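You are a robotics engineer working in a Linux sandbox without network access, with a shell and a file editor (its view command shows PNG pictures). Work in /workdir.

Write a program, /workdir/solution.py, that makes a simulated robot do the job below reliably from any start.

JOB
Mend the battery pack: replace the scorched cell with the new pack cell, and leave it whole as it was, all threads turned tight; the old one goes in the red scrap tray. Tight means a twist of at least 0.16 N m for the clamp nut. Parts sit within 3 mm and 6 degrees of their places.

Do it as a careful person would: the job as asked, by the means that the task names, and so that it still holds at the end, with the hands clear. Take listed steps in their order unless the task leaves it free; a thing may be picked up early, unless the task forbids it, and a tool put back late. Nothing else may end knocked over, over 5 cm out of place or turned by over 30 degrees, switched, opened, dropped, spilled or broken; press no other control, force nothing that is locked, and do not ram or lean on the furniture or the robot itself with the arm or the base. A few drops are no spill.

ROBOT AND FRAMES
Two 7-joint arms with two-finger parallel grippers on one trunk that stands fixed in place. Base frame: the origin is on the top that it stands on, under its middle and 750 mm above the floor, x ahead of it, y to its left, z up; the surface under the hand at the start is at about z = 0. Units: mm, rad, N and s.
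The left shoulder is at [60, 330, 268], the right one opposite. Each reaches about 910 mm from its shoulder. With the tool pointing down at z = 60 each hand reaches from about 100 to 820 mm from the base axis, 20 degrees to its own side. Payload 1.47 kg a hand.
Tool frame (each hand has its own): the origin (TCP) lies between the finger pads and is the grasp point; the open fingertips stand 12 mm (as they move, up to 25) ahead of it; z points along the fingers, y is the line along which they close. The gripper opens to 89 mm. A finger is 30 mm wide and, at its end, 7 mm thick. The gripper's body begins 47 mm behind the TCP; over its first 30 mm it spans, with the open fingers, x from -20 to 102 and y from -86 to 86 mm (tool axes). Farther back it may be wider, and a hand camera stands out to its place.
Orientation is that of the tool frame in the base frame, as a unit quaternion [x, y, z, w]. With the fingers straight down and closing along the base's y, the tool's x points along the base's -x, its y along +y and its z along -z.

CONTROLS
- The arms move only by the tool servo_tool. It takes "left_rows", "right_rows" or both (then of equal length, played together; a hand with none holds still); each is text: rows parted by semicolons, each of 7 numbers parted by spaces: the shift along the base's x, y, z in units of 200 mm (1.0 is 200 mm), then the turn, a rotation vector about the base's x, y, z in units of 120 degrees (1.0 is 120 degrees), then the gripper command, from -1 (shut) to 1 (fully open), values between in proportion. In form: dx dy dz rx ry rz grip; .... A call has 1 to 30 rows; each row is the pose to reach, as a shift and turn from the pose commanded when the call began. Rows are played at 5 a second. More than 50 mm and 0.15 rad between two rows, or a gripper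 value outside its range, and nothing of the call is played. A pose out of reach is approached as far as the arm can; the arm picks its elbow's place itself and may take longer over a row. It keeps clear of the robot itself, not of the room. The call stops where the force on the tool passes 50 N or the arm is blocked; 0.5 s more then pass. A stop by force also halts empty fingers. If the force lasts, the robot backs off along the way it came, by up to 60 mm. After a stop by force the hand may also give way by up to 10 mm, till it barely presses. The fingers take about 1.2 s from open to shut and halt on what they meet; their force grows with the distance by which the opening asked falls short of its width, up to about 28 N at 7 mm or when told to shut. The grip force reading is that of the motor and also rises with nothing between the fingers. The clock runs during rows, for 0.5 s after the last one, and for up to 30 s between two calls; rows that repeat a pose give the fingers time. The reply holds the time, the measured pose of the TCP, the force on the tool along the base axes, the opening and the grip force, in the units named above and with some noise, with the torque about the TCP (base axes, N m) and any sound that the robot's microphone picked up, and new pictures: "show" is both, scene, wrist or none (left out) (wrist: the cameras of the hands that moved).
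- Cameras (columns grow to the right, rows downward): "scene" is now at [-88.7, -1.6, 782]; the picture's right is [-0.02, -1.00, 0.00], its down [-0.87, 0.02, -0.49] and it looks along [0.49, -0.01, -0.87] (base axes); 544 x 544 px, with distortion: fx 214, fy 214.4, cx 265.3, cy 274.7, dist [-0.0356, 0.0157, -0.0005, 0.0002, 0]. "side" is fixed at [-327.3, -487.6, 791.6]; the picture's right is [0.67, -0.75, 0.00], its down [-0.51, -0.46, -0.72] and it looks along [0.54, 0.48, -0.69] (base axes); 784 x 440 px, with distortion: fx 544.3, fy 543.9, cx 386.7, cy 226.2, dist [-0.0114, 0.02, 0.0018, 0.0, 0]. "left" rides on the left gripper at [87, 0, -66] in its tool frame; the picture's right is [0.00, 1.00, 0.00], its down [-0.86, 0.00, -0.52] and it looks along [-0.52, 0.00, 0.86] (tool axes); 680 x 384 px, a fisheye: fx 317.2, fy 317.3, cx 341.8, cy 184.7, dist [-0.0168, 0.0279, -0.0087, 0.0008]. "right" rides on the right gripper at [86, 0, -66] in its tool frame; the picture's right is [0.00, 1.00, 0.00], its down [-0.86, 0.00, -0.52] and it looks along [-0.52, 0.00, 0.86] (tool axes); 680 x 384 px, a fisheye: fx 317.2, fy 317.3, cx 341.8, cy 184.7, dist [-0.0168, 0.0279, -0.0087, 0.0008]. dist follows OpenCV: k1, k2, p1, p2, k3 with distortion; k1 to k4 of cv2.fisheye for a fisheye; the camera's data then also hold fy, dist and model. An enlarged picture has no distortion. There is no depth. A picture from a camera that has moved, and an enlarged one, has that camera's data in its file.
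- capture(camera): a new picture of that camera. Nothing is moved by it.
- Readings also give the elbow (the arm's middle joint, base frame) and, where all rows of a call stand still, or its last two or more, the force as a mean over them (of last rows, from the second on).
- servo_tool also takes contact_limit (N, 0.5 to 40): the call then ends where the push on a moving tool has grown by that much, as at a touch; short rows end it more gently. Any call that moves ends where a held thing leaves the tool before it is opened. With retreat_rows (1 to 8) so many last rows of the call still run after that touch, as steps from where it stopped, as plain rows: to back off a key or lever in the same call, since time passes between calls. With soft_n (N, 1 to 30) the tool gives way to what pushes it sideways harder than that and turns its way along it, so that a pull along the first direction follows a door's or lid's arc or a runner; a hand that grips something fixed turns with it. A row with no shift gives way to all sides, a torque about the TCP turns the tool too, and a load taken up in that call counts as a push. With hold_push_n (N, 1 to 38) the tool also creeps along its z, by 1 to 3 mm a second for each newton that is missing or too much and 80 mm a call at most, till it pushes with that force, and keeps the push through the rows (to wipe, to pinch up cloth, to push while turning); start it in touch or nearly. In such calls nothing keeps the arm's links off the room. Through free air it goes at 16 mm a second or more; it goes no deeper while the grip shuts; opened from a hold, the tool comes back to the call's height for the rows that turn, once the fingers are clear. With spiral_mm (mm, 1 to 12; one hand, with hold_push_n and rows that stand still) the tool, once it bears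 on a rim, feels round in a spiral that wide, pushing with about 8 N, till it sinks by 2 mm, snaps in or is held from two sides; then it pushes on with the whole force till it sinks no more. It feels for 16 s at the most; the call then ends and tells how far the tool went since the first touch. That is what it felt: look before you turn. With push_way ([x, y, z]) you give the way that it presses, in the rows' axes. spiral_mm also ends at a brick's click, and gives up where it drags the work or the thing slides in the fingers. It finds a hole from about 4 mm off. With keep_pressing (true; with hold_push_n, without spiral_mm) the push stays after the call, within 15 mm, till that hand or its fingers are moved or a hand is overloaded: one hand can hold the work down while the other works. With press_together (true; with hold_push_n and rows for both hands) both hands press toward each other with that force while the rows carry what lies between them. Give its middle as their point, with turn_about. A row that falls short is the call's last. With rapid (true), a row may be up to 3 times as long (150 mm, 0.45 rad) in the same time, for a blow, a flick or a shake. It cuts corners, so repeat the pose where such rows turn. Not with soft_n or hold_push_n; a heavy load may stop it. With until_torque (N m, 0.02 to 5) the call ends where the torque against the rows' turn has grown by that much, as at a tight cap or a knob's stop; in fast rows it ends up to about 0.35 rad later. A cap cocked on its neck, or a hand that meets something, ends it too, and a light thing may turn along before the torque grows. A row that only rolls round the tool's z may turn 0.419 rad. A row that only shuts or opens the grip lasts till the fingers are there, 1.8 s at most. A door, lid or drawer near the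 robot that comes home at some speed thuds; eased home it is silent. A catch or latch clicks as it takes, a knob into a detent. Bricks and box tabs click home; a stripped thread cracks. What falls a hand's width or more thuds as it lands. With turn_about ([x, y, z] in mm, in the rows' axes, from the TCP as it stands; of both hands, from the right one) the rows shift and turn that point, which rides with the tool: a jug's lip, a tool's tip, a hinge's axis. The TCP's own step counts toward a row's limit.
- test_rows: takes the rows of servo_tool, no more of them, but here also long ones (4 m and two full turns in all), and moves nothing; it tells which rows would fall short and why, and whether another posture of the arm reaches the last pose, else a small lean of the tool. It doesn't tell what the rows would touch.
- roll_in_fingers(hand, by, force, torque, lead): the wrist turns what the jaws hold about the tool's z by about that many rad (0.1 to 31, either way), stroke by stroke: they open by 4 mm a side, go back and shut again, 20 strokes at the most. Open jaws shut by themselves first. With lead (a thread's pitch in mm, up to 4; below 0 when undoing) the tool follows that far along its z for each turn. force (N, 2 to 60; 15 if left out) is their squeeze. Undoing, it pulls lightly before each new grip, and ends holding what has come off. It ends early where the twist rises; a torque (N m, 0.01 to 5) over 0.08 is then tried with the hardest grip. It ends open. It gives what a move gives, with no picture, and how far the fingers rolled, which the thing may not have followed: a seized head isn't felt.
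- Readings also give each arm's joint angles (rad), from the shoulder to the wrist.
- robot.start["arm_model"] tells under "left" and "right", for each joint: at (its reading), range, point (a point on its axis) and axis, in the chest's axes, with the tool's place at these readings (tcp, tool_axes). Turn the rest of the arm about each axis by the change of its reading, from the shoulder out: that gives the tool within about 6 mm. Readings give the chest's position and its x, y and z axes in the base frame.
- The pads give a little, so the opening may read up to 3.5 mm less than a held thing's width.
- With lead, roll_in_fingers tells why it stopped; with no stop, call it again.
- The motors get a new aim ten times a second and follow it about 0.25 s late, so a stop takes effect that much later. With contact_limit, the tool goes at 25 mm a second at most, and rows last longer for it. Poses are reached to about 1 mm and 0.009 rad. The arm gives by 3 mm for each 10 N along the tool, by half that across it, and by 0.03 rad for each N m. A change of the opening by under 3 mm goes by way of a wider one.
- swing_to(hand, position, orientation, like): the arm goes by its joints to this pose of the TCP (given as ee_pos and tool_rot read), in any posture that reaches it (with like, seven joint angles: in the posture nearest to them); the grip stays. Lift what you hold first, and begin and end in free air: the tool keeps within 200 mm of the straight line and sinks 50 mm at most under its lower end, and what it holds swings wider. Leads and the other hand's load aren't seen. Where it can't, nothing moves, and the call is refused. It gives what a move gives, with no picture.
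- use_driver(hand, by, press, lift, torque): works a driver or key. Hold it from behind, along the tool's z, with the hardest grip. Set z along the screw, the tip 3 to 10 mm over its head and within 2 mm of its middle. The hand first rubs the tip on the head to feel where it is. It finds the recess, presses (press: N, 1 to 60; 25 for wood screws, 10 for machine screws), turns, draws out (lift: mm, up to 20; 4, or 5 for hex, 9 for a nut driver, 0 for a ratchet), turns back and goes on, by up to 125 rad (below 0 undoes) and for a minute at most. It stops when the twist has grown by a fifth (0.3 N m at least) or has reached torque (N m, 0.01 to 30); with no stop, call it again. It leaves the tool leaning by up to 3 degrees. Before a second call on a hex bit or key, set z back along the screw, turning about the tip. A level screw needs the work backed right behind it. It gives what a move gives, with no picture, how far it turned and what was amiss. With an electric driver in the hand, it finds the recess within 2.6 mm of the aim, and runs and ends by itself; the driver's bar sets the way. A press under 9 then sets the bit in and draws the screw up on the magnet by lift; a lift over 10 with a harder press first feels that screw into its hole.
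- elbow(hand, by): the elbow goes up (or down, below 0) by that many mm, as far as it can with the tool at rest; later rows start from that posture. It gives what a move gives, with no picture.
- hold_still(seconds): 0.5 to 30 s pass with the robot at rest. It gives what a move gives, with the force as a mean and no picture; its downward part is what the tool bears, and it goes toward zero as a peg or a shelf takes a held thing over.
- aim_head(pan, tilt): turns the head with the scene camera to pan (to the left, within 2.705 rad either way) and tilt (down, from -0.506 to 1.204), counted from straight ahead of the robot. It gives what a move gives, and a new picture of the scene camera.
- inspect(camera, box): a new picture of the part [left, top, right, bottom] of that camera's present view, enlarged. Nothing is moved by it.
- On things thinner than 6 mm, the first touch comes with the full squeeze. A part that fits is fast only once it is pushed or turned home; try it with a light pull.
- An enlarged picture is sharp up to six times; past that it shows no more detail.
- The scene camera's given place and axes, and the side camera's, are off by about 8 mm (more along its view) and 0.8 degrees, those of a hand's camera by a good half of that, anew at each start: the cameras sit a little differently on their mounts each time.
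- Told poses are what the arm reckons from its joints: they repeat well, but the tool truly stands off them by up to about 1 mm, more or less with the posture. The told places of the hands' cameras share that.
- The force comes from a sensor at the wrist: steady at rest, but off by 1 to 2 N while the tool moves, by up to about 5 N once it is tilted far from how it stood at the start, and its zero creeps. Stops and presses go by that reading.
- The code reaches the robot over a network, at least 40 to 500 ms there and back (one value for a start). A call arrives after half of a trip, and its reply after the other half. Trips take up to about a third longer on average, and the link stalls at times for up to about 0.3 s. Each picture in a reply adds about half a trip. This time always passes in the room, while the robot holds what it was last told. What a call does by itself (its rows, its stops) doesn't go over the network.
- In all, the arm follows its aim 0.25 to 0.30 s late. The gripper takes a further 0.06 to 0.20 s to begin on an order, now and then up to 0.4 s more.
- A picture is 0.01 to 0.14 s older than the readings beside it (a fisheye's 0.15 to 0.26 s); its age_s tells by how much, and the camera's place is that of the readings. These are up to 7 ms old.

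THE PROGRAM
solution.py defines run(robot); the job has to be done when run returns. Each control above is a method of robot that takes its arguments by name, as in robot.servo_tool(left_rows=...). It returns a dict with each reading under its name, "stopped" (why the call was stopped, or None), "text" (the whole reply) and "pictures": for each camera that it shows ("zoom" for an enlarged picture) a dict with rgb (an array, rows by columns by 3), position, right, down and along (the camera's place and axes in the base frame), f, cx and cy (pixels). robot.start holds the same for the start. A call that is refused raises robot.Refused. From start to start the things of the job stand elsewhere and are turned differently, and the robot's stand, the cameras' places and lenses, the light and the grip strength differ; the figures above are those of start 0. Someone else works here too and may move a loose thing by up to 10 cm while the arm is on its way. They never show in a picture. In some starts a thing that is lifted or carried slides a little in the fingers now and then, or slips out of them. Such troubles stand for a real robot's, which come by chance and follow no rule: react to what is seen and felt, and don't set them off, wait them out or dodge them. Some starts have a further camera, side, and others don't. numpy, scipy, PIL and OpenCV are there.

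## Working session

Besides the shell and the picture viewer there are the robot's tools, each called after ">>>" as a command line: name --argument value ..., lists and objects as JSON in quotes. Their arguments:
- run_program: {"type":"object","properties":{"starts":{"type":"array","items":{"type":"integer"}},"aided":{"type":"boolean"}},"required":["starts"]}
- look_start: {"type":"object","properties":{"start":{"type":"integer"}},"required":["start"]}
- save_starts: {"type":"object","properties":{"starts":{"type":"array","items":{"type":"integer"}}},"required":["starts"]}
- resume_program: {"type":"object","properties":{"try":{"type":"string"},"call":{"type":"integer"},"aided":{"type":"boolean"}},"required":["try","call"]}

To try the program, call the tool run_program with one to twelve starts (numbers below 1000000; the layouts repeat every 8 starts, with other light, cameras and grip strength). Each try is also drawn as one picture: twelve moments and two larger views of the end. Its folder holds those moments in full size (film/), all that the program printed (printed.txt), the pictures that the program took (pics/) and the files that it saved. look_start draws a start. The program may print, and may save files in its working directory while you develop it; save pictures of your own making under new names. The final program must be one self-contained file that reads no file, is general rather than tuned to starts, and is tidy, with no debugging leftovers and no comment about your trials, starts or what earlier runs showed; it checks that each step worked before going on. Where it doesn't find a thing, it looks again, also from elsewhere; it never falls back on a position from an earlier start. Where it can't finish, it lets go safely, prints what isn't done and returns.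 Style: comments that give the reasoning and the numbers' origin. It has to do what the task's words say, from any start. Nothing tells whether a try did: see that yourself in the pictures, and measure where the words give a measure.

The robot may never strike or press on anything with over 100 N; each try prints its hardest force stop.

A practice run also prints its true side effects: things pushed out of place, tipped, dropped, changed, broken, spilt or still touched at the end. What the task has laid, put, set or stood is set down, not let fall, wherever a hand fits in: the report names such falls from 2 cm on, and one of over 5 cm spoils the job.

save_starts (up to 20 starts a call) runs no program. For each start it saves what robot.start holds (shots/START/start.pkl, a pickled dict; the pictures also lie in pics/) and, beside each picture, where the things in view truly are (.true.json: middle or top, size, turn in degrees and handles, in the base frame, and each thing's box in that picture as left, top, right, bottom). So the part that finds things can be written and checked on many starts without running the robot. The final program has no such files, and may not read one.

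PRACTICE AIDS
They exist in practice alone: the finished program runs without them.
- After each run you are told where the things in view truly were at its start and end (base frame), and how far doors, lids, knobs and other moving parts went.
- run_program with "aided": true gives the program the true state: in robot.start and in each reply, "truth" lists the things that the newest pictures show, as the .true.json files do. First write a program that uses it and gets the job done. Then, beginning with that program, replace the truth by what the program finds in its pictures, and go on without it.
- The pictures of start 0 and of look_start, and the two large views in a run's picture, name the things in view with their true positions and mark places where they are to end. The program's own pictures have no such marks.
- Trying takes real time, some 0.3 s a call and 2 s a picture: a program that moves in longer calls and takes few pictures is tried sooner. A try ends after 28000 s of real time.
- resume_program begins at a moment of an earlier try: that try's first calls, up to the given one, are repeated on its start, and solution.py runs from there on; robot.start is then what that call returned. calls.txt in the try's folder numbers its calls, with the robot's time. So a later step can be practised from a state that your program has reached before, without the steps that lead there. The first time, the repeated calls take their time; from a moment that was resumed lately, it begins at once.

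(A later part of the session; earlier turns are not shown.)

View /workdir/m.png

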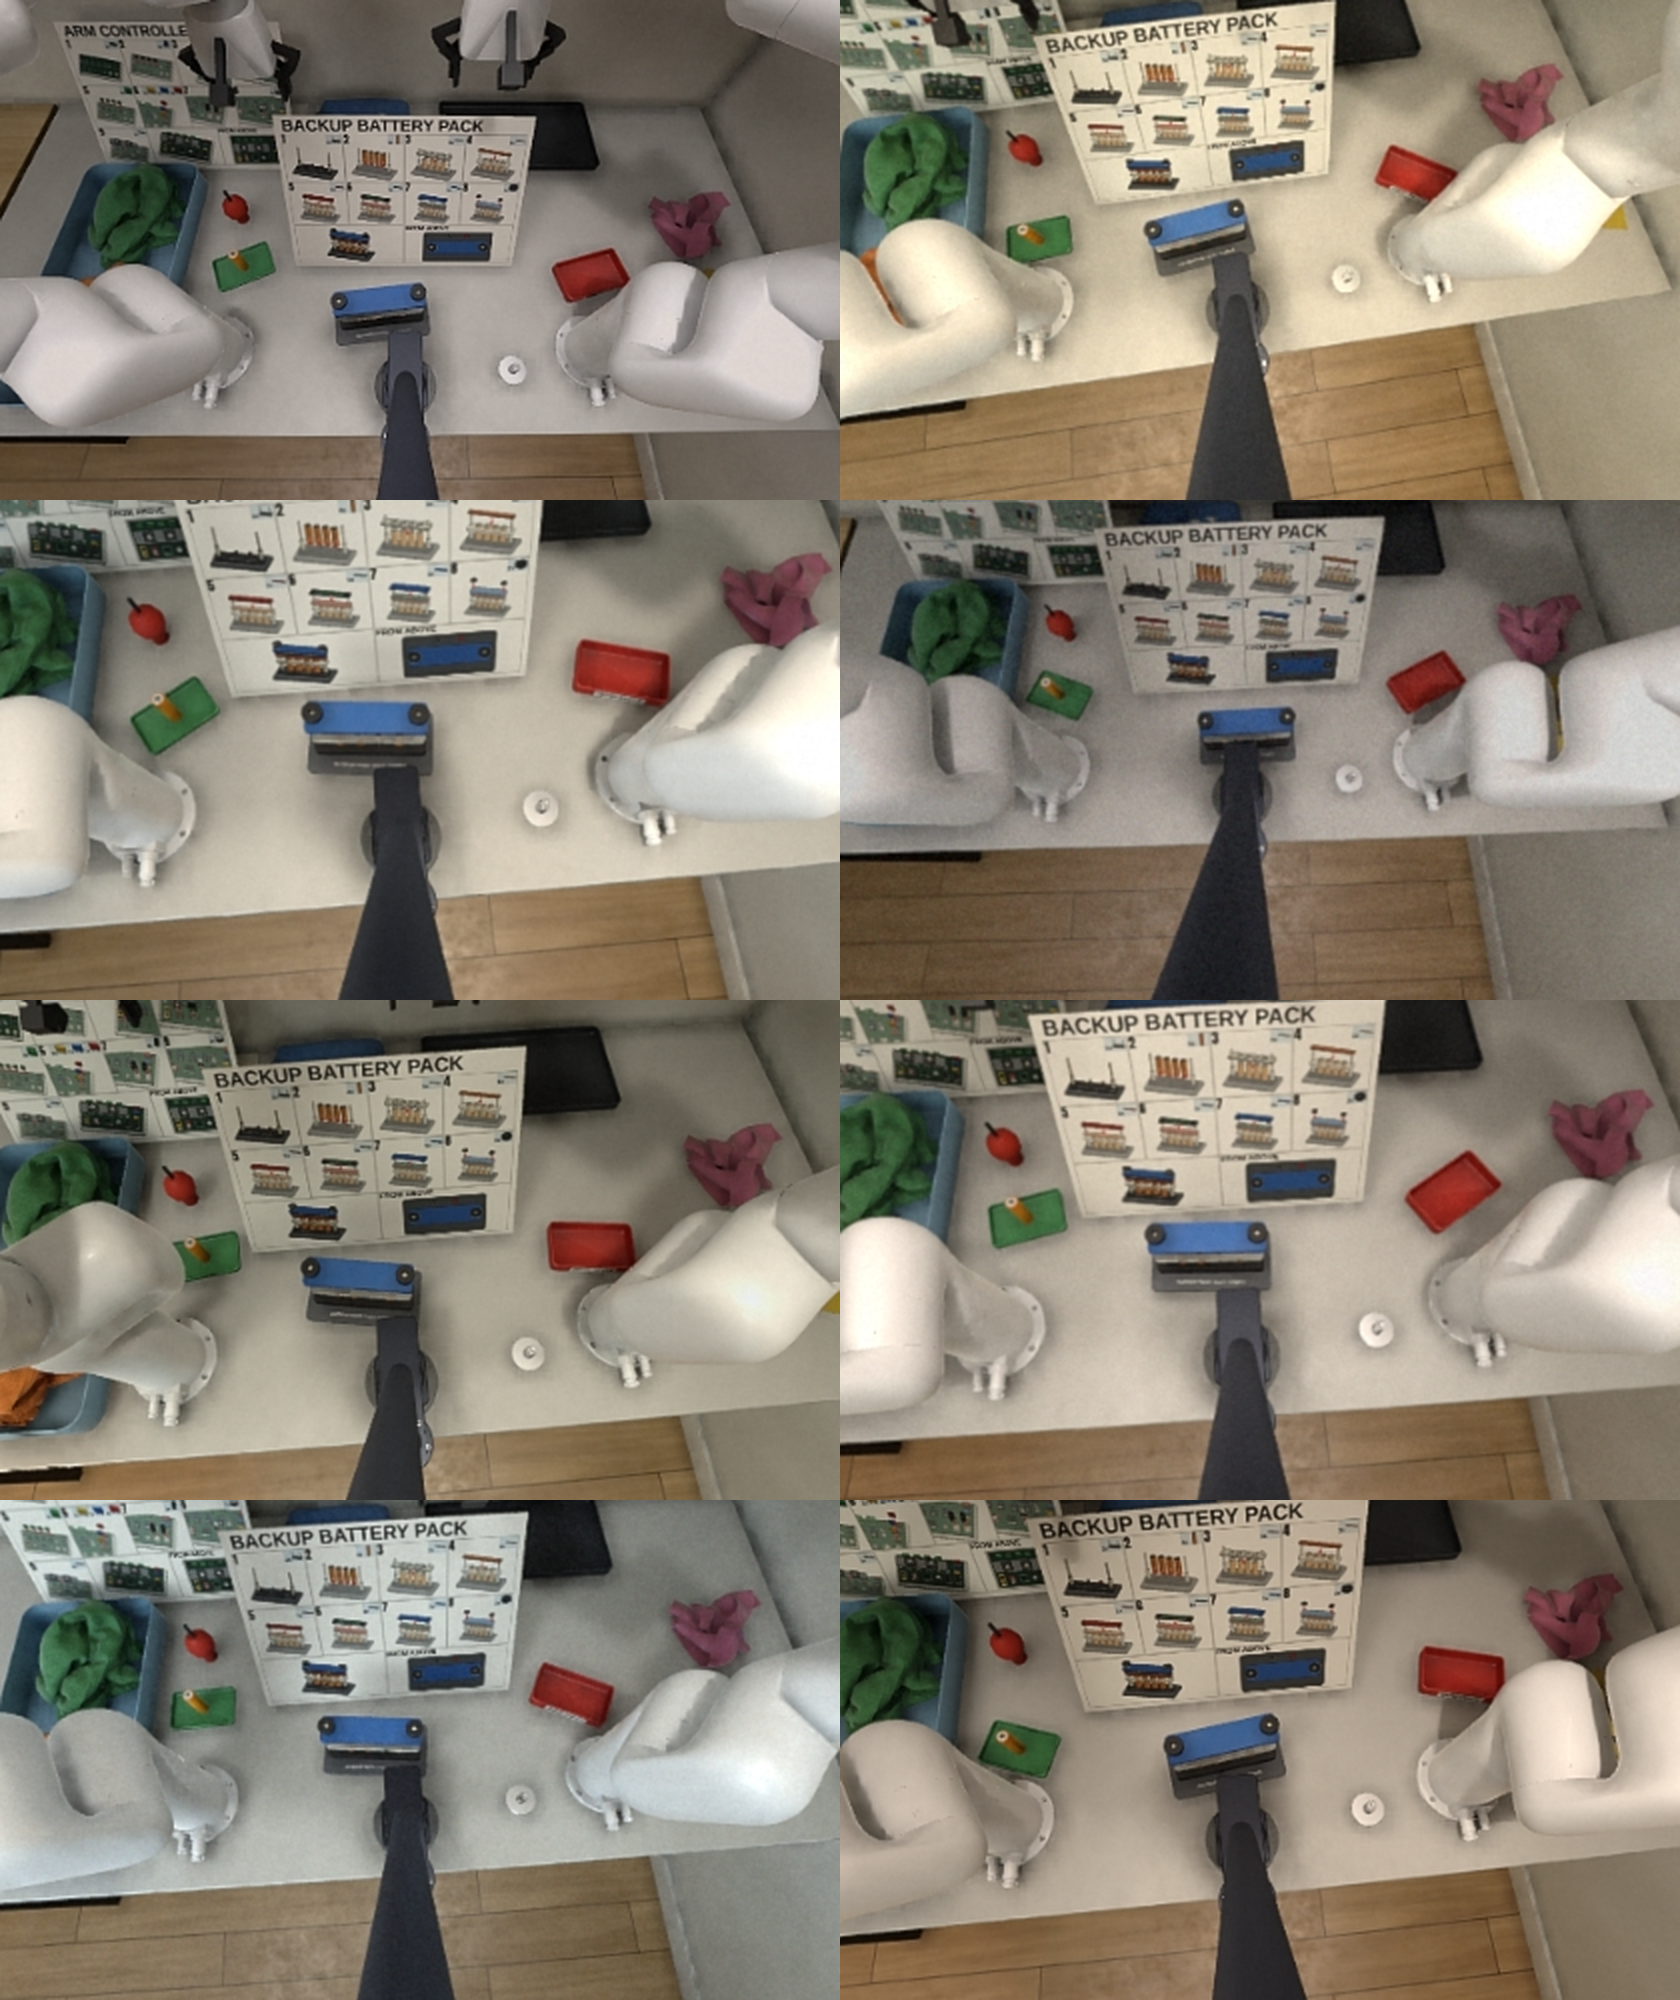

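View /workdir/m2.png

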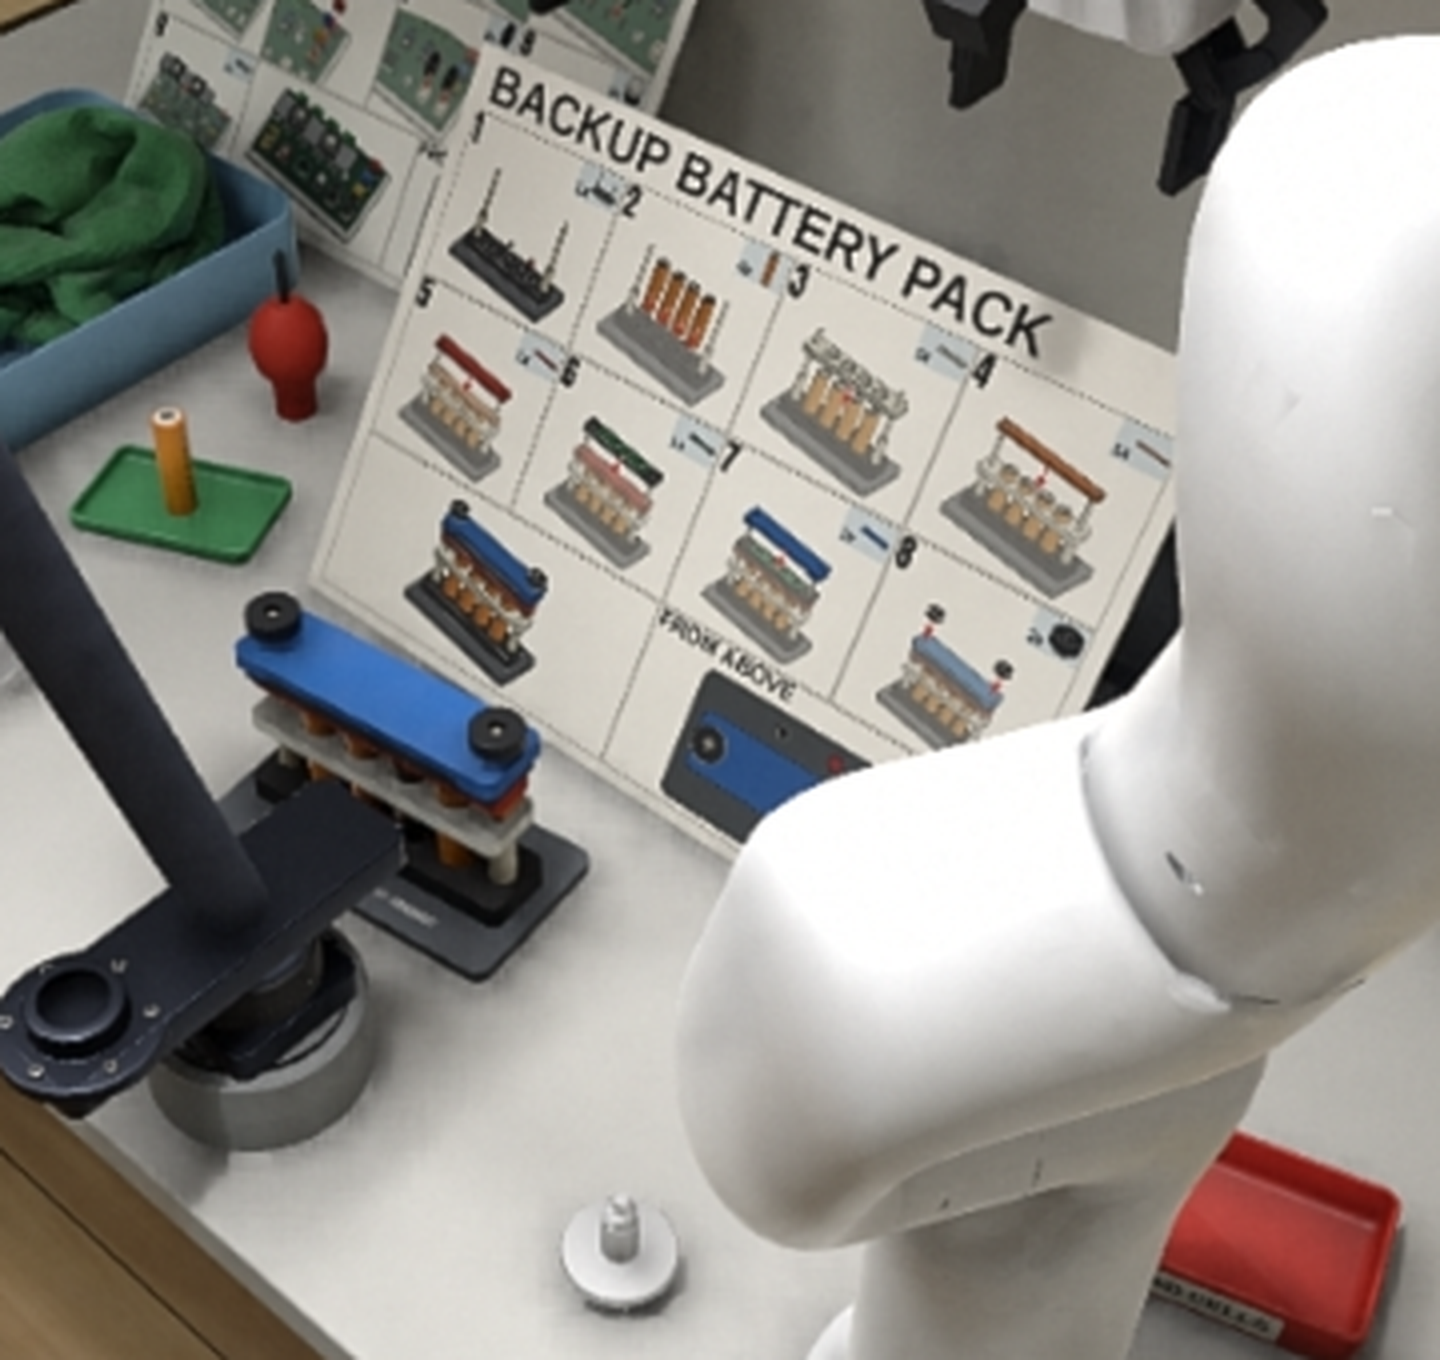

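```bash
cd /workdir; cat > solution.py <<'E'
def run(robot):
    r=robot.inspect(camera='side',box=[280,195,410,315]); print(r['text']); print({k:v for k,v in r['pictures']['zoom'].items() if k!='rgb'}, r['pictures']['zoom']['rgb'].shape)
    r=robot.inspect(camera='scene',box=[205,290,305,390]); print({k:v for k,v in r['pictures']['zoom'].items() if k!='rgb'}, r['pictures']['zoom']['rgb'].shape)
    r=robot.inspect(camera='side',box=[340,85,450,205])
    r=robot.inspect(camera='side',box=[410,120,540,250])
    r=robot.inspect(camera='scene',box=[190,220,335,310])
    r=robot.inspect(camera='scene',box=[140,250,400,400]); print({k:v for k,v in r['pictures']['zoom'].items() if k!='rgb'}, r['pictures']['zoom']['rgb'].shape)
    r=robot.inspect(camera='side',box=[250,145,330,210])
    r=robot.inspect(camera='side',box=[230,230,430,400])
    print([x for x in dir(robot)])
E
```

```text
(no output)
```

>>> run_program --starts '[0]' --aided true

```text
start 0: the program ran to its end; ended at 1 s after 8 calls; force stops 0; side effects: none; picture: runs/002_start0/film.png
truly, at the start (base frame, mm): battery pack base middle [125.0, 43.0, 59.0], turned -83.0 degrees; pack cell middle [121.0, 81.0, 42.0], turned -83.0 degrees; pack cell middle [124.0, 56.0, 42.0], turned -83.0 degrees; pack cell middle [221.0, 313.0, 37.0], turned -66.0 degrees; pack cell middle [130.0, 4.0, 42.0], turned -83.0 degrees; cell spacer middle [125.0, 43.0, 60.0], turned -83.0 degrees; copper bus bar middle [125.0, 43.0, 78.0], turned -83.0 degrees; pressure pad middle [125.0, 43.0, 85.0], turned -83.0 degrees; protection board middle [125.0, 43.0, 94.0], turned -83.0 degrees; pack lid middle [125.0, 43.0, 102.0], turned -83.0 degrees; clamp nut middle [118.0, 106.0, 114.0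], turned -83.0 degrees; clamp nut middle [133.0, -21.0, 114.0], turned -83.0 degrees; scorched cell middle [127.0, 30.0, 42.0], turned -83.0 degrees; red scrap tray top [200.0, -357.0, 4.0], turned -75.0 degrees; dust blower middle [328.0, 335.0, 56.0], turned -85.0 degrees; leaflet middle [319.0, 2.0, 133.0], turned -90.0 degrees
truly, at the end (base frame, mm): battery pack base middle [125.0, 43.0, 59.0], turned -83.0 degrees; pack cell middle [121.0, 81.0, 42.0], turned -83.0 degrees; pack cell middle [124.0, 56.0, 42.0], turned -83.0 degrees; pack cell middle [221.0, 313.0, 37.0], turned -66.0 degrees; pack cell middle [130.0, 4.0, 42.0], turned -83.0 degrees; cell spacer middle [125.0, 43.0, 60.0], turned -83.0 degrees; copper bus bar middle [125.0, 43.0, 78.0], turned -83.0 degrees; pressure pad middle [125.0, 43.0, 85.0], turned -83.0 degrees; protection board middle [125.0, 43.0, 94.0], turned -83.0 degrees; pack lid middle [125.0, 43.0, 102.0], turned -83.0 degrees; clamp nut middle [118.0, 106.0, 114.0], turned -83.0 degrees; clamp nut middle [133.0, -21.0, 114.0], turned -83.0 degrees; scorched cell middle [127.0, 30.0, 42.0], turned -83.0 degrees; red scrap tray top [200.0, -357.0, 4.0], turned -75.0 degrees; dust blower middle [328.0, 335.0, 56.0], turned -85.0 degrees; leaflet middle [319.0, 2.0, 133.0], turned -90.0 degrees
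3.69 times; it has an f, cx and cy of its own
{'position': array([-327.3, -487.6,  791.6]), 'right': array([ 0.6667, -0.7453,  0.    ]), 'down': array([-0.5141, -0.4598, -0.7241]), 'along': array([ 0.5397,  0.4828, -0.6897]), 'f': 2010.8, 'cx': 546.1, 'cy': 115.3, 'age_s': 0.124} (443, 784, 3)
{'position': array([-88.7,  -1.6, 782. ]), 'right': array([-0.023 , -0.9997,  0.    ]), 'down': array([-0.8696,  0.02  , -0.4934]), 'along': array([ 0.4933, -0.0113, -0.8698]), 'f': 1149.3, 'cx': 328.1, 'cy': -82.0, 'age_s': 0.106} (544, 544, 3)
{'position': array([-88.7,  -1.6, 782. ]), 'right': array([-0.0229, -0.9997,  0.    ]), 'down': array([-0.8696,  0.02  , -0.4934]), 'along': array([ 0.4933, -0.0113, -0.8698]), 'f': 439.5, 'cx': 262.1, 'cy': 166.6, 'age_s': 0.107} (544, 544, 3)
['Refused', '__class__', '__delattr__', '__dict__', '__dir__', '__doc__', '__eq__', '__firstlineno__', '__format__', '__ge__', '__getattr__', '__getattribute__', '__getstate__', '__gt__', '__hash__', '__init__', '__init_subclass__', '__le__', '__lt__', '__module__', '__ne__', '__new__', '__reduce__', '__reduce_ex__', '__repr__', '__setattr__', '__sizeof__', '__static_attributes__', '__str__', '__subclasshook__', '__weakref__', '_answer', '_n', 'start']
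```

```bash
cd /workdir; ls -R runs/002_start0; cat runs/002_start0/calls.txt; cat > mont.py <<'E'
import sys
from PIL import Image, ImageDraw
def mont(files,cols,out,scale=1):
    ims=[Image.open(f).convert('RGB') for f in files]
    ims=[m.resize((int(m.width*scale),int(m.height*scale)),Image.LANCZOS) for m in ims]
    w=max(m.width for m in ims);h=max(m.height for m in ims)
    W=Image.new('RGB',(w*cols,h*((len(ims)+cols-1)//cols)))
    for i,m in enumerate(ims):
        ImageDraw.Draw(m).text((3,3),'/'.join(files[i].split('/')[-3::2]),fill=(255,255,0))
        W.paste(m,((i%cols)*w,(i//cols)*h))
    W.save(out)
if __name__=='__main__':
    mont(sys.argv[3:],int(sys.argv[1]),'m.png',float(sys.argv[2]))
E
python3 mont.py 2 1 runs/002_start0/pics/*zoom*.png
```

```text
runs/002_start0:
calls.txt
film
film.png
pics
printed.txt
solution.py

runs/002_start0/film:
00_0s.png
01_0s.png
02_0s.png
03_0s.png
04_0s.png
05_0s.png
06_1s.png
07_1s.png
08_1s.png
09_1s.png
10_1s.png
11_1s.png

runs/002_start0/pics:
000_left.json
000_left.png
000_right.json
000_right.png
000_scene.json
000_scene.png
000_side.json
000_side.png
001_zoom.json
001_zoom.png
002_zoom.json
002_zoom.png
003_zoom.json
003_zoom.png
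004_zoom.json
004_zoom.png
005_zoom.json
005_zoom.png
006_zoom.json
006_zoom.png
007_zoom.json
007_zoom.png
008_zoom.json
008_zoom.png
1 0.1 s inspect
2 0.2 s inspect
3 0.3 s inspect
4 0.5 s inspect
5 0.6 s inspect
6 0.7 s inspect
7 0.8 s inspect
8 0.9 s inspect
```

View /workdir/m.png

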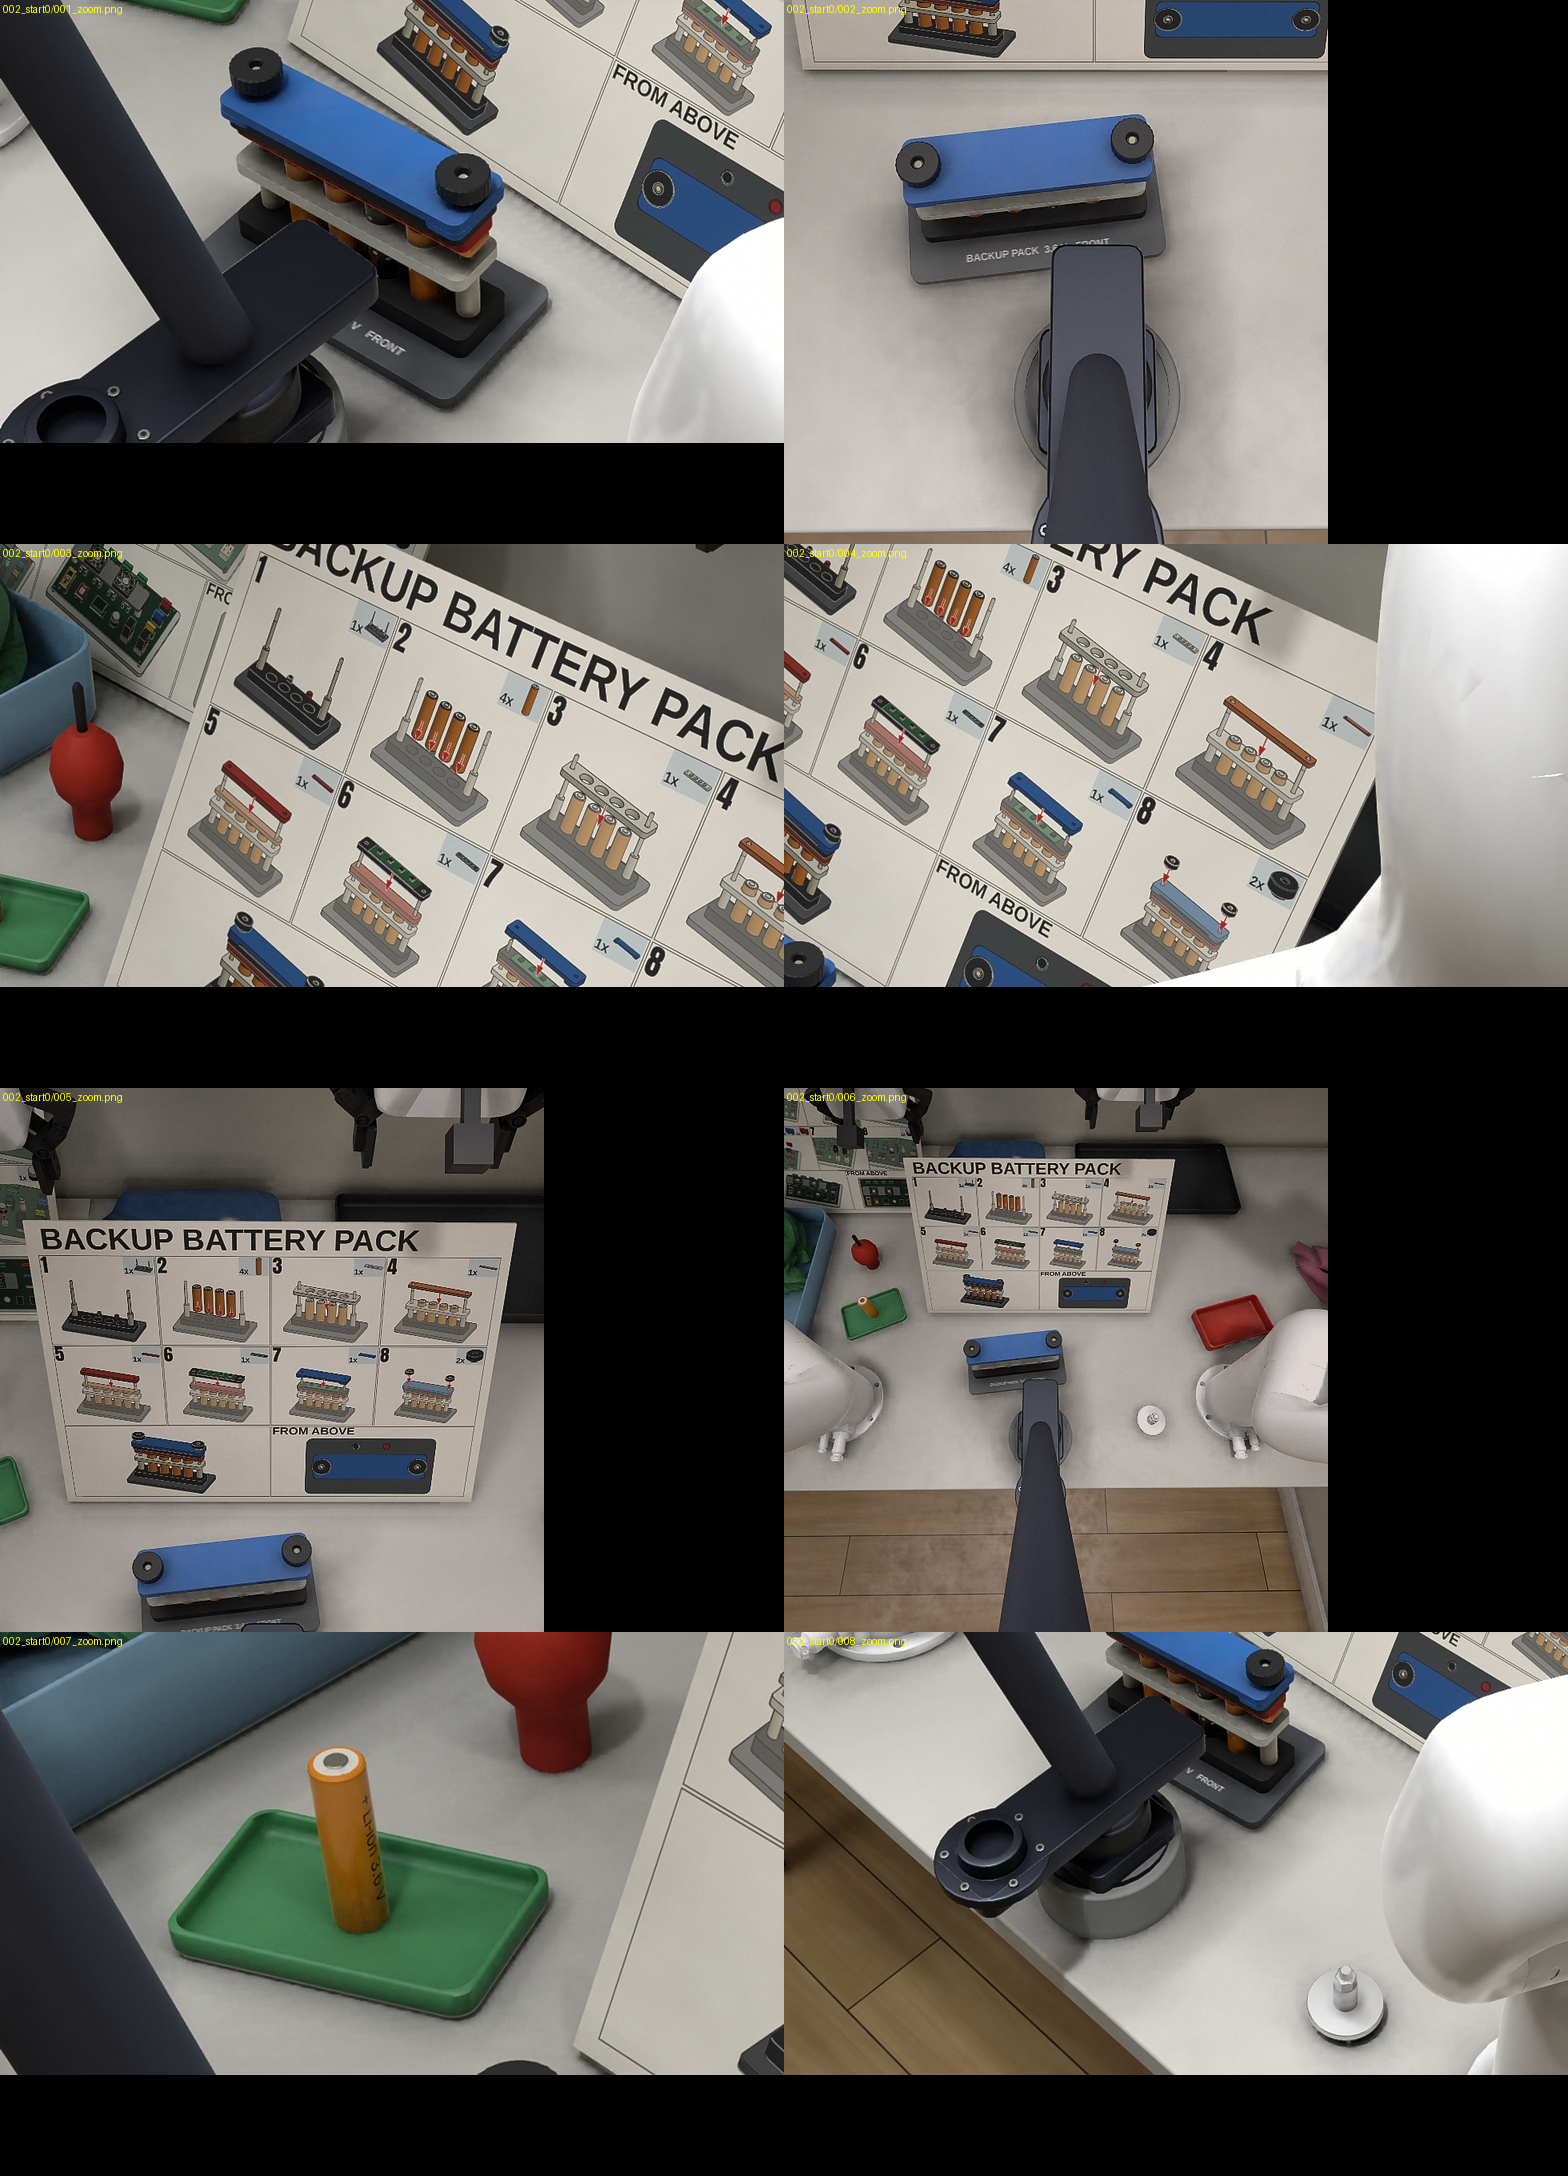

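```bash
cd /workdir; cat > geo.py <<'E'
import json, numpy as np, cv2
from PIL import Image
def load(p):
    d=json.load(open(p.replace('.png','.json')))
    for k in ('position','right','down','along'): d[k]=np.array(d[k],float)
    d['rgb']=np.array(Image.open(p).convert('RGB'))
    return d
def K(c): return np.array([[c['f'],0,c['cx']],[0,c.get('fy',c['f']),c['cy']],[0,0,1.]])
def ray(c,uv):
    uv=np.array(uv,float).reshape(-1,1,2)
    if c.get('model')=='fisheye': n=cv2.fisheye.undistortPoints(uv,K(c),np.array(c['dist'],float))
    else: n=cv2.undistortPoints(uv,K(c),np.array(c.get('dist',[0,0,0,0]),float))
    n=n.reshape(-1,2)
    d=n[:,:1]*c['right']+n[:,1:]*c['down']+c['along']
    return d/np.linalg.norm(d,axis=1,keepdims=True)
def onz(c,uv,z):
    d=ray(c,uv); return c['position']+d*((z-c['position'][2])/d[:,2:])
def proj(c,P):
    P=np.array(P,float).reshape(-1,3)-c['position']
    Q=np.stack([P@c['right'],P@c['down'],P@c['along']],1)
    if c.get('model')=='fisheye': return cv2.fisheye.projectPoints(Q.reshape(-1,1,3),np.zeros(3),np.zeros(3),K(c),np.array(c['dist'],float))[0].reshape(-1,2)
    return cv2.projectPoints(Q,np.zeros(3),np.zeros(3),K(c),np.array(c.get('dist',[0,0,0,0]),float))[0].reshape(-1,2)
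def tri(obs):
    A=np.zeros((3,3));b=np.zeros(3)
    for c,uv in obs:
        d=ray(c,uv)[0];M=np.eye(3)-np.outer(d,d);A+=M;b+=M@c['position']
    return np.linalg.solve(A,b)
E
python3 -c "
from geo import *
np.set_printoptions(precision=1,suppress=True)
P='runs/002_start0/pics/'
a=load(P+'001_zoom.png');b=load(P+'002_zoom.png')
print('nut L',tri([(a,(256,66)),(b,(134,163))]),onz(a,(256,66),122),onz(b,(134,163),122))
print('nut R',tri([(a,(463,174)),(b,(348,139))]),onz(a,(463,174),122),onz(b,(348,139),122))
print('brk L',tri([(a,(302,217)),(b,(269,245))]))
print('brk R',tri([(a,(382,262)),(b,(358,244))]))
c=load(P+'006_zoom.png');d=load(P+'008_zoom.png')
print('knob',onz(c,(367,332),5),tri([(c,(369,330)),(d,(562,338))]),tri([(c,(367,332)),(d,(562,370))]))
print('leaf',onz(c,[(143,225),(365,227)],0),onz(c,[(121,70),(391,72)],265))
print('table edge',onz(c,[(100,400),(500,402)],0))
print('bases',onz(c,[(100,310),(412,310),(45,365),(455,365)],0))
"

```

```text
nut L [121.5 106.3 128.6] [[127.2 111.9 122. ]] [[122.4 107.9 122. ]]
nut R [134.8 -19.5 127.1] [[141.  -16.4 122. ]] [[134.1 -18.5 122. ]]
brk L [ 76.8  28.2 111. ]
brk R [ 76.  -23.8 117.7]
knob [[  29.5 -180.     5. ]] [  31.6 -177.2   45.8] [  31.7 -179.9   14.2]
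leaf [[ 232.3  217.7    0. ]
 [ 218.6 -203.9    0. ]] [[ 381.1  205.7  265. ]
 [ 367.5 -210.7  265. ]]
table edge [[ -61.1  252.7    0. ]
 [ -78.3 -375.1    0. ]]
bases [[  76.7  274.5    0. ]
 [  64.4 -263.9    0. ]
 [  -8.5  350.2    0. ]
 [ -23.8 -317.3    0. ]]
```

```bash
cd /workdir; cat > lib0.py <<'E'
import numpy as np, cv2
from scipy.spatial.transform import Rotation as Rot
np.set_printoptions(precision=2,suppress=True,linewidth=200)
DOWN=Rot.from_quat([0,1,0,0])
def down(yaw): return Rot.from_rotvec([0,0,yaw])*DOWN
class Arm:
    def __init__(s,robot,side):
        s.robot=robot;s.side=side;s.take(robot.start);s.cp=s.p.copy();s.cR=s.R;s.g=s.w if robot.start[side+'_grasp_force']<5 else 0
    def take(s,r):
        k=s.side+'_'
        s.r=r;s.p=np.array(r[k+'ee_pos']);s.R=Rot.from_quat(r[k+'tool_rot']);s.f=np.array(r[k+'force']);s.t=np.array(r[k+'torque']);s.w=r[k+'gripper_width'];s.q=np.array(r[k+'joint angles'])
    def sync(s): s.cp=s.p.copy();s.cR=s.R
    def txt(s,rows): return ';'.join(' '.join('%.5f'%v for v in [*(np.array(d)/200),*(np.array(w)/np.radians(120)),np.clip(g/44.5-1,-1,1)]) for d,w,g in rows)
    def say(s,tag=''):
        extra={k:v for k,v in s.r.items() if not k.startswith(('left_','right_','chest','head')) and k not in('text','pictures','truth','time','stopped')}
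        print(s.robot._n,tag,'t',s.r['time'],s.side,'p',s.p,'err',s.p-s.cp,'rerr',np.degrees((s.R*s.cR.inv()).as_rotvec()),'f',s.f,'tq',s.t,'w',s.w,'gf',s.r[s.side+'_grasp_force'],'q',s.q,s.r['stopped'],extra)
    def play(s,rows,**kw):
        r=s.robot.servo_tool(**{s.side+'_rows':s.txt(rows)},**kw);s.take(r)
        s.cp=s.cp+rows[-1][0];s.cR=Rot.from_rotvec(rows[-1][1])*s.cR;s.g=rows[-1][2]
        s.say()
        if r['stopped'] or 'hold_push_n' in kw or 'soft_n' in kw: s.sync()
        return r
    def move(s,p=None,R=None,g=None,turn=None,step=40,hold=0,**kw):
        d=np.zeros(3) if p is None else np.array(p,float)-s.cp
        w=np.zeros(3) if R is None else (R*s.cR.inv()).as_rotvec()
        if turn is not None: w=np.array([0,0,turn],float)
        g=s.g if g is None else g
        n=int(max(1,np.ceil(np.linalg.norm(d)/step),np.ceil(np.linalg.norm(w)/0.14)))
        k=int(np.ceil((n+hold)/30));n=int(np.ceil(n/k))
        for j in range(k):
            kk=dict(kw)
            if j<k-1: kk.pop('show',None)
            r=s.play([(d/k*min(i,n)/n,w/k*min(i,n)/n,g) for i in range(1,n+1+(hold if j==k-1 else 0))],**kk)
            if r['stopped']: break
        return r
    def test(s,poses,g=None):
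        g=s.g if g is None else g
        r=s.robot.test_rows(**{s.side+'_rows':s.txt([(np.array(p)-s.cp,(R*s.cR.inv()).as_rotvec(),g) for p,R in poses])})
        return r['text']
def truth(r,name): return [t for t in r['truth'] if t['name']==name]
E
cat > e.py <<'E'
def run(robot):
    print(type(robot.start['truth']), str(robot.start['truth'])[:600])
    R=Arm(robot,'right');L=Arm(robot,'left')
    L.move([330,420,400],turn=0.5)
    R.move([200,-100,350],turn=-1.57)
    print(R.r['text'])
    R.move([125,0,220],hold=2,show='both')
    R.move([125,43,200],down(np.radians(-173)),g=52,hold=2,show='both')
    for x,y in [(125,43),(125,14),(108,-10),(108,-30),(108,-45),(108,-55),(108,40)]:
      for g in (50,30):
        print(x,y,g,R.test([([x,y,z],down(np.radians(-179))) for z in (200,150,135,125,115,105,100,90,80)],g))
    for x,y in [(183,-311),(200,-357),(225,-331),(223,-371),(170,326),(224,338),(219,300)]:
      for yaw in (-179,-90):
        print(x,y,yaw,R.test([([200,y/2,300],down(np.radians(yaw)))]+[([x,y,z],down(np.radians(yaw))) for z in (300,200,150,100,80,60)],30))
E
cat lib0.py e.py > solution.py
```

```text
(no output)
```

>>> run_program --starts '[0]' --aided true

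```text
start 0: the program ran to its end; ended at 13 s after 32 calls; force stops 0; side effects: none; picture: runs/003_start0/film.png
truly, at the start (base frame, mm): battery pack base middle [125.0, 43.0, 59.0], turned -83.0 degrees; pack cell middle [121.0, 81.0, 42.0], turned -83.0 degrees; pack cell middle [124.0, 56.0, 42.0], turned -83.0 degrees; pack cell middle [221.0, 313.0, 37.0], turned -66.0 degrees; pack cell middle [130.0, 4.0, 42.0], turned -83.0 degrees; cell spacer middle [125.0, 43.0, 60.0], turned -83.0 degrees; copper bus bar middle [125.0, 43.0, 78.0], turned -83.0 degrees; pressure pad middle [125.0, 43.0, 85.0], turned -83.0 degrees; protection board middle [125.0, 43.0, 94.0], turned -83.0 degrees; pack lid middle [125.0, 43.0, 102.0], turned -83.0 degrees; clamp nut middle [118.0, 106.0, 114.0], turned -83.0 degrees; clamp nut middle [133.0, -21.0, 114.0], turned -83.0 degrees; scorched cell middle [127.0, 30.0, 42.0], turned -83.0 degrees; red scrap tray top [200.0, -357.0, 4.0], turned -75.0 degrees; dust blower middle [328.0, 335.0, 56.0], turned -85.0 degrees; leaflet middle [319.0, 2.0, 133.0], turned -90.0 degrees
truly, at the end (base frame, mm): battery pack base middle [125.0, 43.0, 59.0], turned -83.0 degrees; pack cell middle [121.0, 81.0, 42.0], turned -83.0 degrees; pack cell middle [124.0, 56.0, 42.0], turned -83.0 degrees; pack cell middle [221.0, 313.0, 37.0], turned -66.0 degrees; pack cell middle [130.0, 4.0, 42.0], turned -83.0 degrees; cell spacer middle [125.0, 43.0, 60.0], turned -83.0 degrees; copper bus bar middle [125.0, 43.0, 78.0], turned -83.0 degrees; pressure pad middle [125.0, 43.0, 85.0], turned -83.0 degrees; protection board middle [125.0, 43.0, 94.0], turned -83.0 degrees; pack lid middle [125.0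, 43.0, 102.0], turned -83.0 degrees; clamp nut middle [118.0, 106.0, 114.0], turned -83.0 degrees; clamp nut middle [133.0, -21.0, 114.0], turned -83.0 degrees; scorched cell middle [127.0, 30.0, 42.0], turned -83.0 degrees; red scrap tray top [200.0, -357.0, 4.0], turned -75.0 degrees; leaflet middle [319.0, 2.0, 133.0], turned -90.0 degrees; output flange middle [28.0, -185.0, 25.0], turned -102.0 degrees
[0.1 0.  0. ] tq [-0.01  0.02  0.  ] w 52.1 gf 0.1 q [ 0.5  -0.42  0.83  2.4   0.35  1.05  0.99] None {"right joints allow a turn about the tool's z of": [2.618, -4.363]}
125 43 50 every row is in reach
125 43 30 every row is in reach
125 14 50 every row is in reach
125 14 30 every row is in reach
108 -10 50 every row is in reach
108 -10 30 every row is in reach
108 -30 50 every row is in reach
108 -30 30 every row is in reach
108 -45 50 every row is in reach
108 -45 30 every row is in reach
108 -55 50 every row is in reach
108 -55 30 every row is in reach
108 40 50 every row is in reach
108 40 30 every row is in reach
183 -311 -179 right hand would fall short: row 5, 6, 7 (row 5: the arm would meet the robot's body; short by 45.0 mm and 0.0 rad; no clear posture reaches the last pose from here; it does with the tool turned by [-0.262, 0.0, 0.0] rad about the base axes)
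183 -311 -90 right hand would fall short: row 3, 4, 5, 6, 7 (row 3: the arm would meet the robot's body; short by 69.0 mm and 0.0 rad; no clear posture reaches the last pose from here)
200 -357 -179 right hand would fall short: row 6, 7 (row 6: joint 2, 4 at its end (1 is at the shoulder); short by 16.0 mm and 0.0 rad; another posture of the arm reaches the last pose)
200 -357 -90 right hand would fall short: row 3, 4, 5, 6, 7 (row 3: the arm would meet the robot's body; short by 49.0 mm and 0.0 rad; no clear posture reaches the last pose from here; it does with the tool turned by [0.0, 0.262, 0.0] rad about the base axes)
225 -331 -179 every row is in reach
225 -331 -90 every row is in reach
223 -371 -179 every row is in reach
223 -371 -90 every row is in reach
170 326 -179 right hand would fall short: row 3, 4, 5, 6, 7 (row 3: the arm would meet the other arm; short by 32.0 mm and 0.0 rad; no clear posture reaches the last pose from here; it does with the tool turned by [0.367, 0.384, 0.0] rad about the base axes)
170 326 -90 right hand would fall short: row 2, 3, 4, 5, 6, 7 (row 2: the arm is stretched; short by 6.0 mm and 0.0 rad; no clear posture reaches the last pose from here)
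224 338 -179 right hand would fall short: row 2, 3, 4, 5, 6, 7 (row 2: the arm is stretched; short by 26.0 mm and 0.0 rad; another posture of the arm reaches the last pose)
224 338 -90 right hand would fall short: row 2, 3, 4, 5, 6, 7 (row 2: the arm is stretched; short by 26.0 mm and 0.0 rad; another posture of the arm reaches the last pose)
219 300 -179 every row is in reach
219 300 -90 every row is in reach
```

```bash
cd /workdir; head -32 runs/003_start0/printed.txt; ls runs/003_start0/pics; python3 mont.py 2 1 runs/003_start0/pics/00[1-9]*.png
```

```text
<class 'list'> [{'name': 'battery pack base', 'centre': [125.0, 43.0, 59.0], 'size': [170.0, 90.0, 118.0], 'yaw': -83.0, 'tilt': 0, 'foot_top_z': [0.0, 118.0]}, {'name': 'pack cell', 'centre': [121.0, 81.0, 42.0], 'size': [18.0, 18.0, 65.0], 'yaw': -83.0, 'tilt': 0, 'foot_top_z': [10.0, 75.0]}, {'name': 'pack cell', 'centre': [124.0, 56.0, 42.0], 'size': [18.0, 18.0, 65.0], 'yaw': -83.0, 'tilt': 0, 'foot_top_z': [10.0, 75.0]}, {'name': 'pack cell', 'centre': [221.0, 313.0, 37.0], 'size': [18.0, 18.0, 65.0], 'yaw': -66.0, 'tilt': 0, 'foot_top_z': [4.0, 69.0]}, {'name': 'pack cell', 'centre': [130.0, 4.0, 42.0
2  t 2.6 left p [330.7 419.9 400.2] err [ 0.7 -0.1  0.2] rerr [-0.17 -0.16  0.06] f [-0.1  0.   0.1] tq [ 0.01 -0.01  0.  ] w 88.8 gf 0.1 q [ 0.38 -0.7  -0.41  2.08 -0.26  1.72 -2.63] None {"left joints allow a turn about the tool's z of": [1.745, -6.283]}
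3  t 5.6 right p [ 199.8 -100.5  349.7] err [-0.2 -0.5 -0.3] rerr [-0.11 -0.16 -0.16] f [ 0.  -0.3  0. ] tq [0.04 0.01 0.01] w 88.8 gf 0.1 q [ 0.77 -0.72  0.17  2.29  0.11  1.56 -0.68] None {"right joints allow a turn about the tool's z of": [4.538, -3.84]}
time: 5.6
left_ee_pos: [330.7, 419.9, 400.3]
left_tool_rot: [-0.248, 0.969, -0.002, 0.0]
left_force: [-0.2, 0.2, 0.0]
left_torque: [-0.03, -0.03, 0.0]
left_gripper_width: 88.8
left_grasp_force: 0.2
left_joint angles: [0.377, -0.7, -0.414, 2.077, -0.262, 1.716, -2.628]
left_elbow: [-73.9, 405.9, 523.0]
right_ee_pos: [199.8, -100.5, 349.7]
right_tool_rot: [0.707, 0.707, 0.001, 0.001]
right_force: [0.0, -0.3, 0.0]
right_torque: [0.04, 0.01, 0.01]
right_gripper_width: 88.8
right_grasp_force: 0.1
right_joint angles: [0.766, -0.724, 0.166, 2.295, 0.108, 1.562, -0.681]
right_elbow: [-58.0, -432.1, 521.8]
right joints allow a turn about the tool's z of: [4.538, -3.84]
chest position: [-0.0, 0.0, 267.8]
chest axes: [[1.0, 0.0, 0.0], [0.0, 1.0, 0.0], [0.0, 0.0, 1.0]]
head pan, tilt: [-0.023, 1.054]
4  t 7.6 right p [124.5  -1.  219.5] err [-0.5 -1.  -0.5] rerr [-0.11 -0.16  0.  ] f [-0.1  0.1 -0.1] tq [-0.02 -0.01  0.  ] w 88.8 gf 0.0 q [ 0.84 -0.51  0.48  2.49  0.25  1.13 -0.42] None {"right joints allow a turn about the tool's z of": [4.189, -2.967]}
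5  t 10.9 right p [124.7  42.4 199.3] err [-0.3 -0.6 -0.7] rerr [ 0.24 -0.21 -0.23] f [0.1 0.  0. ] tq [-0.01  0.02  0.  ] w 52.1 gf 0.1 q [ 0.5  -0.42  0.83  2.4   0.35  1.05  0.99] None {"right joints allow a turn about the tool's z of": [2.618, -4.363]}
125 43 50 every row is in reach
125 43 30 every row is in reach
125 14 50 every row is in reach
125 14 30 every row is in reach
108 -10 50 every row is in reach
108 -10 30 every row is in reach
000_left.json
000_left.png
000_right.json
000_right.png
000_scene.json
000_scene.png
000_side.json
000_side.png
004_right.json
004_right.png
004_scene.json
004_scene.png
005_right.json
005_right.png
005_scene.json
005_scene.png
```

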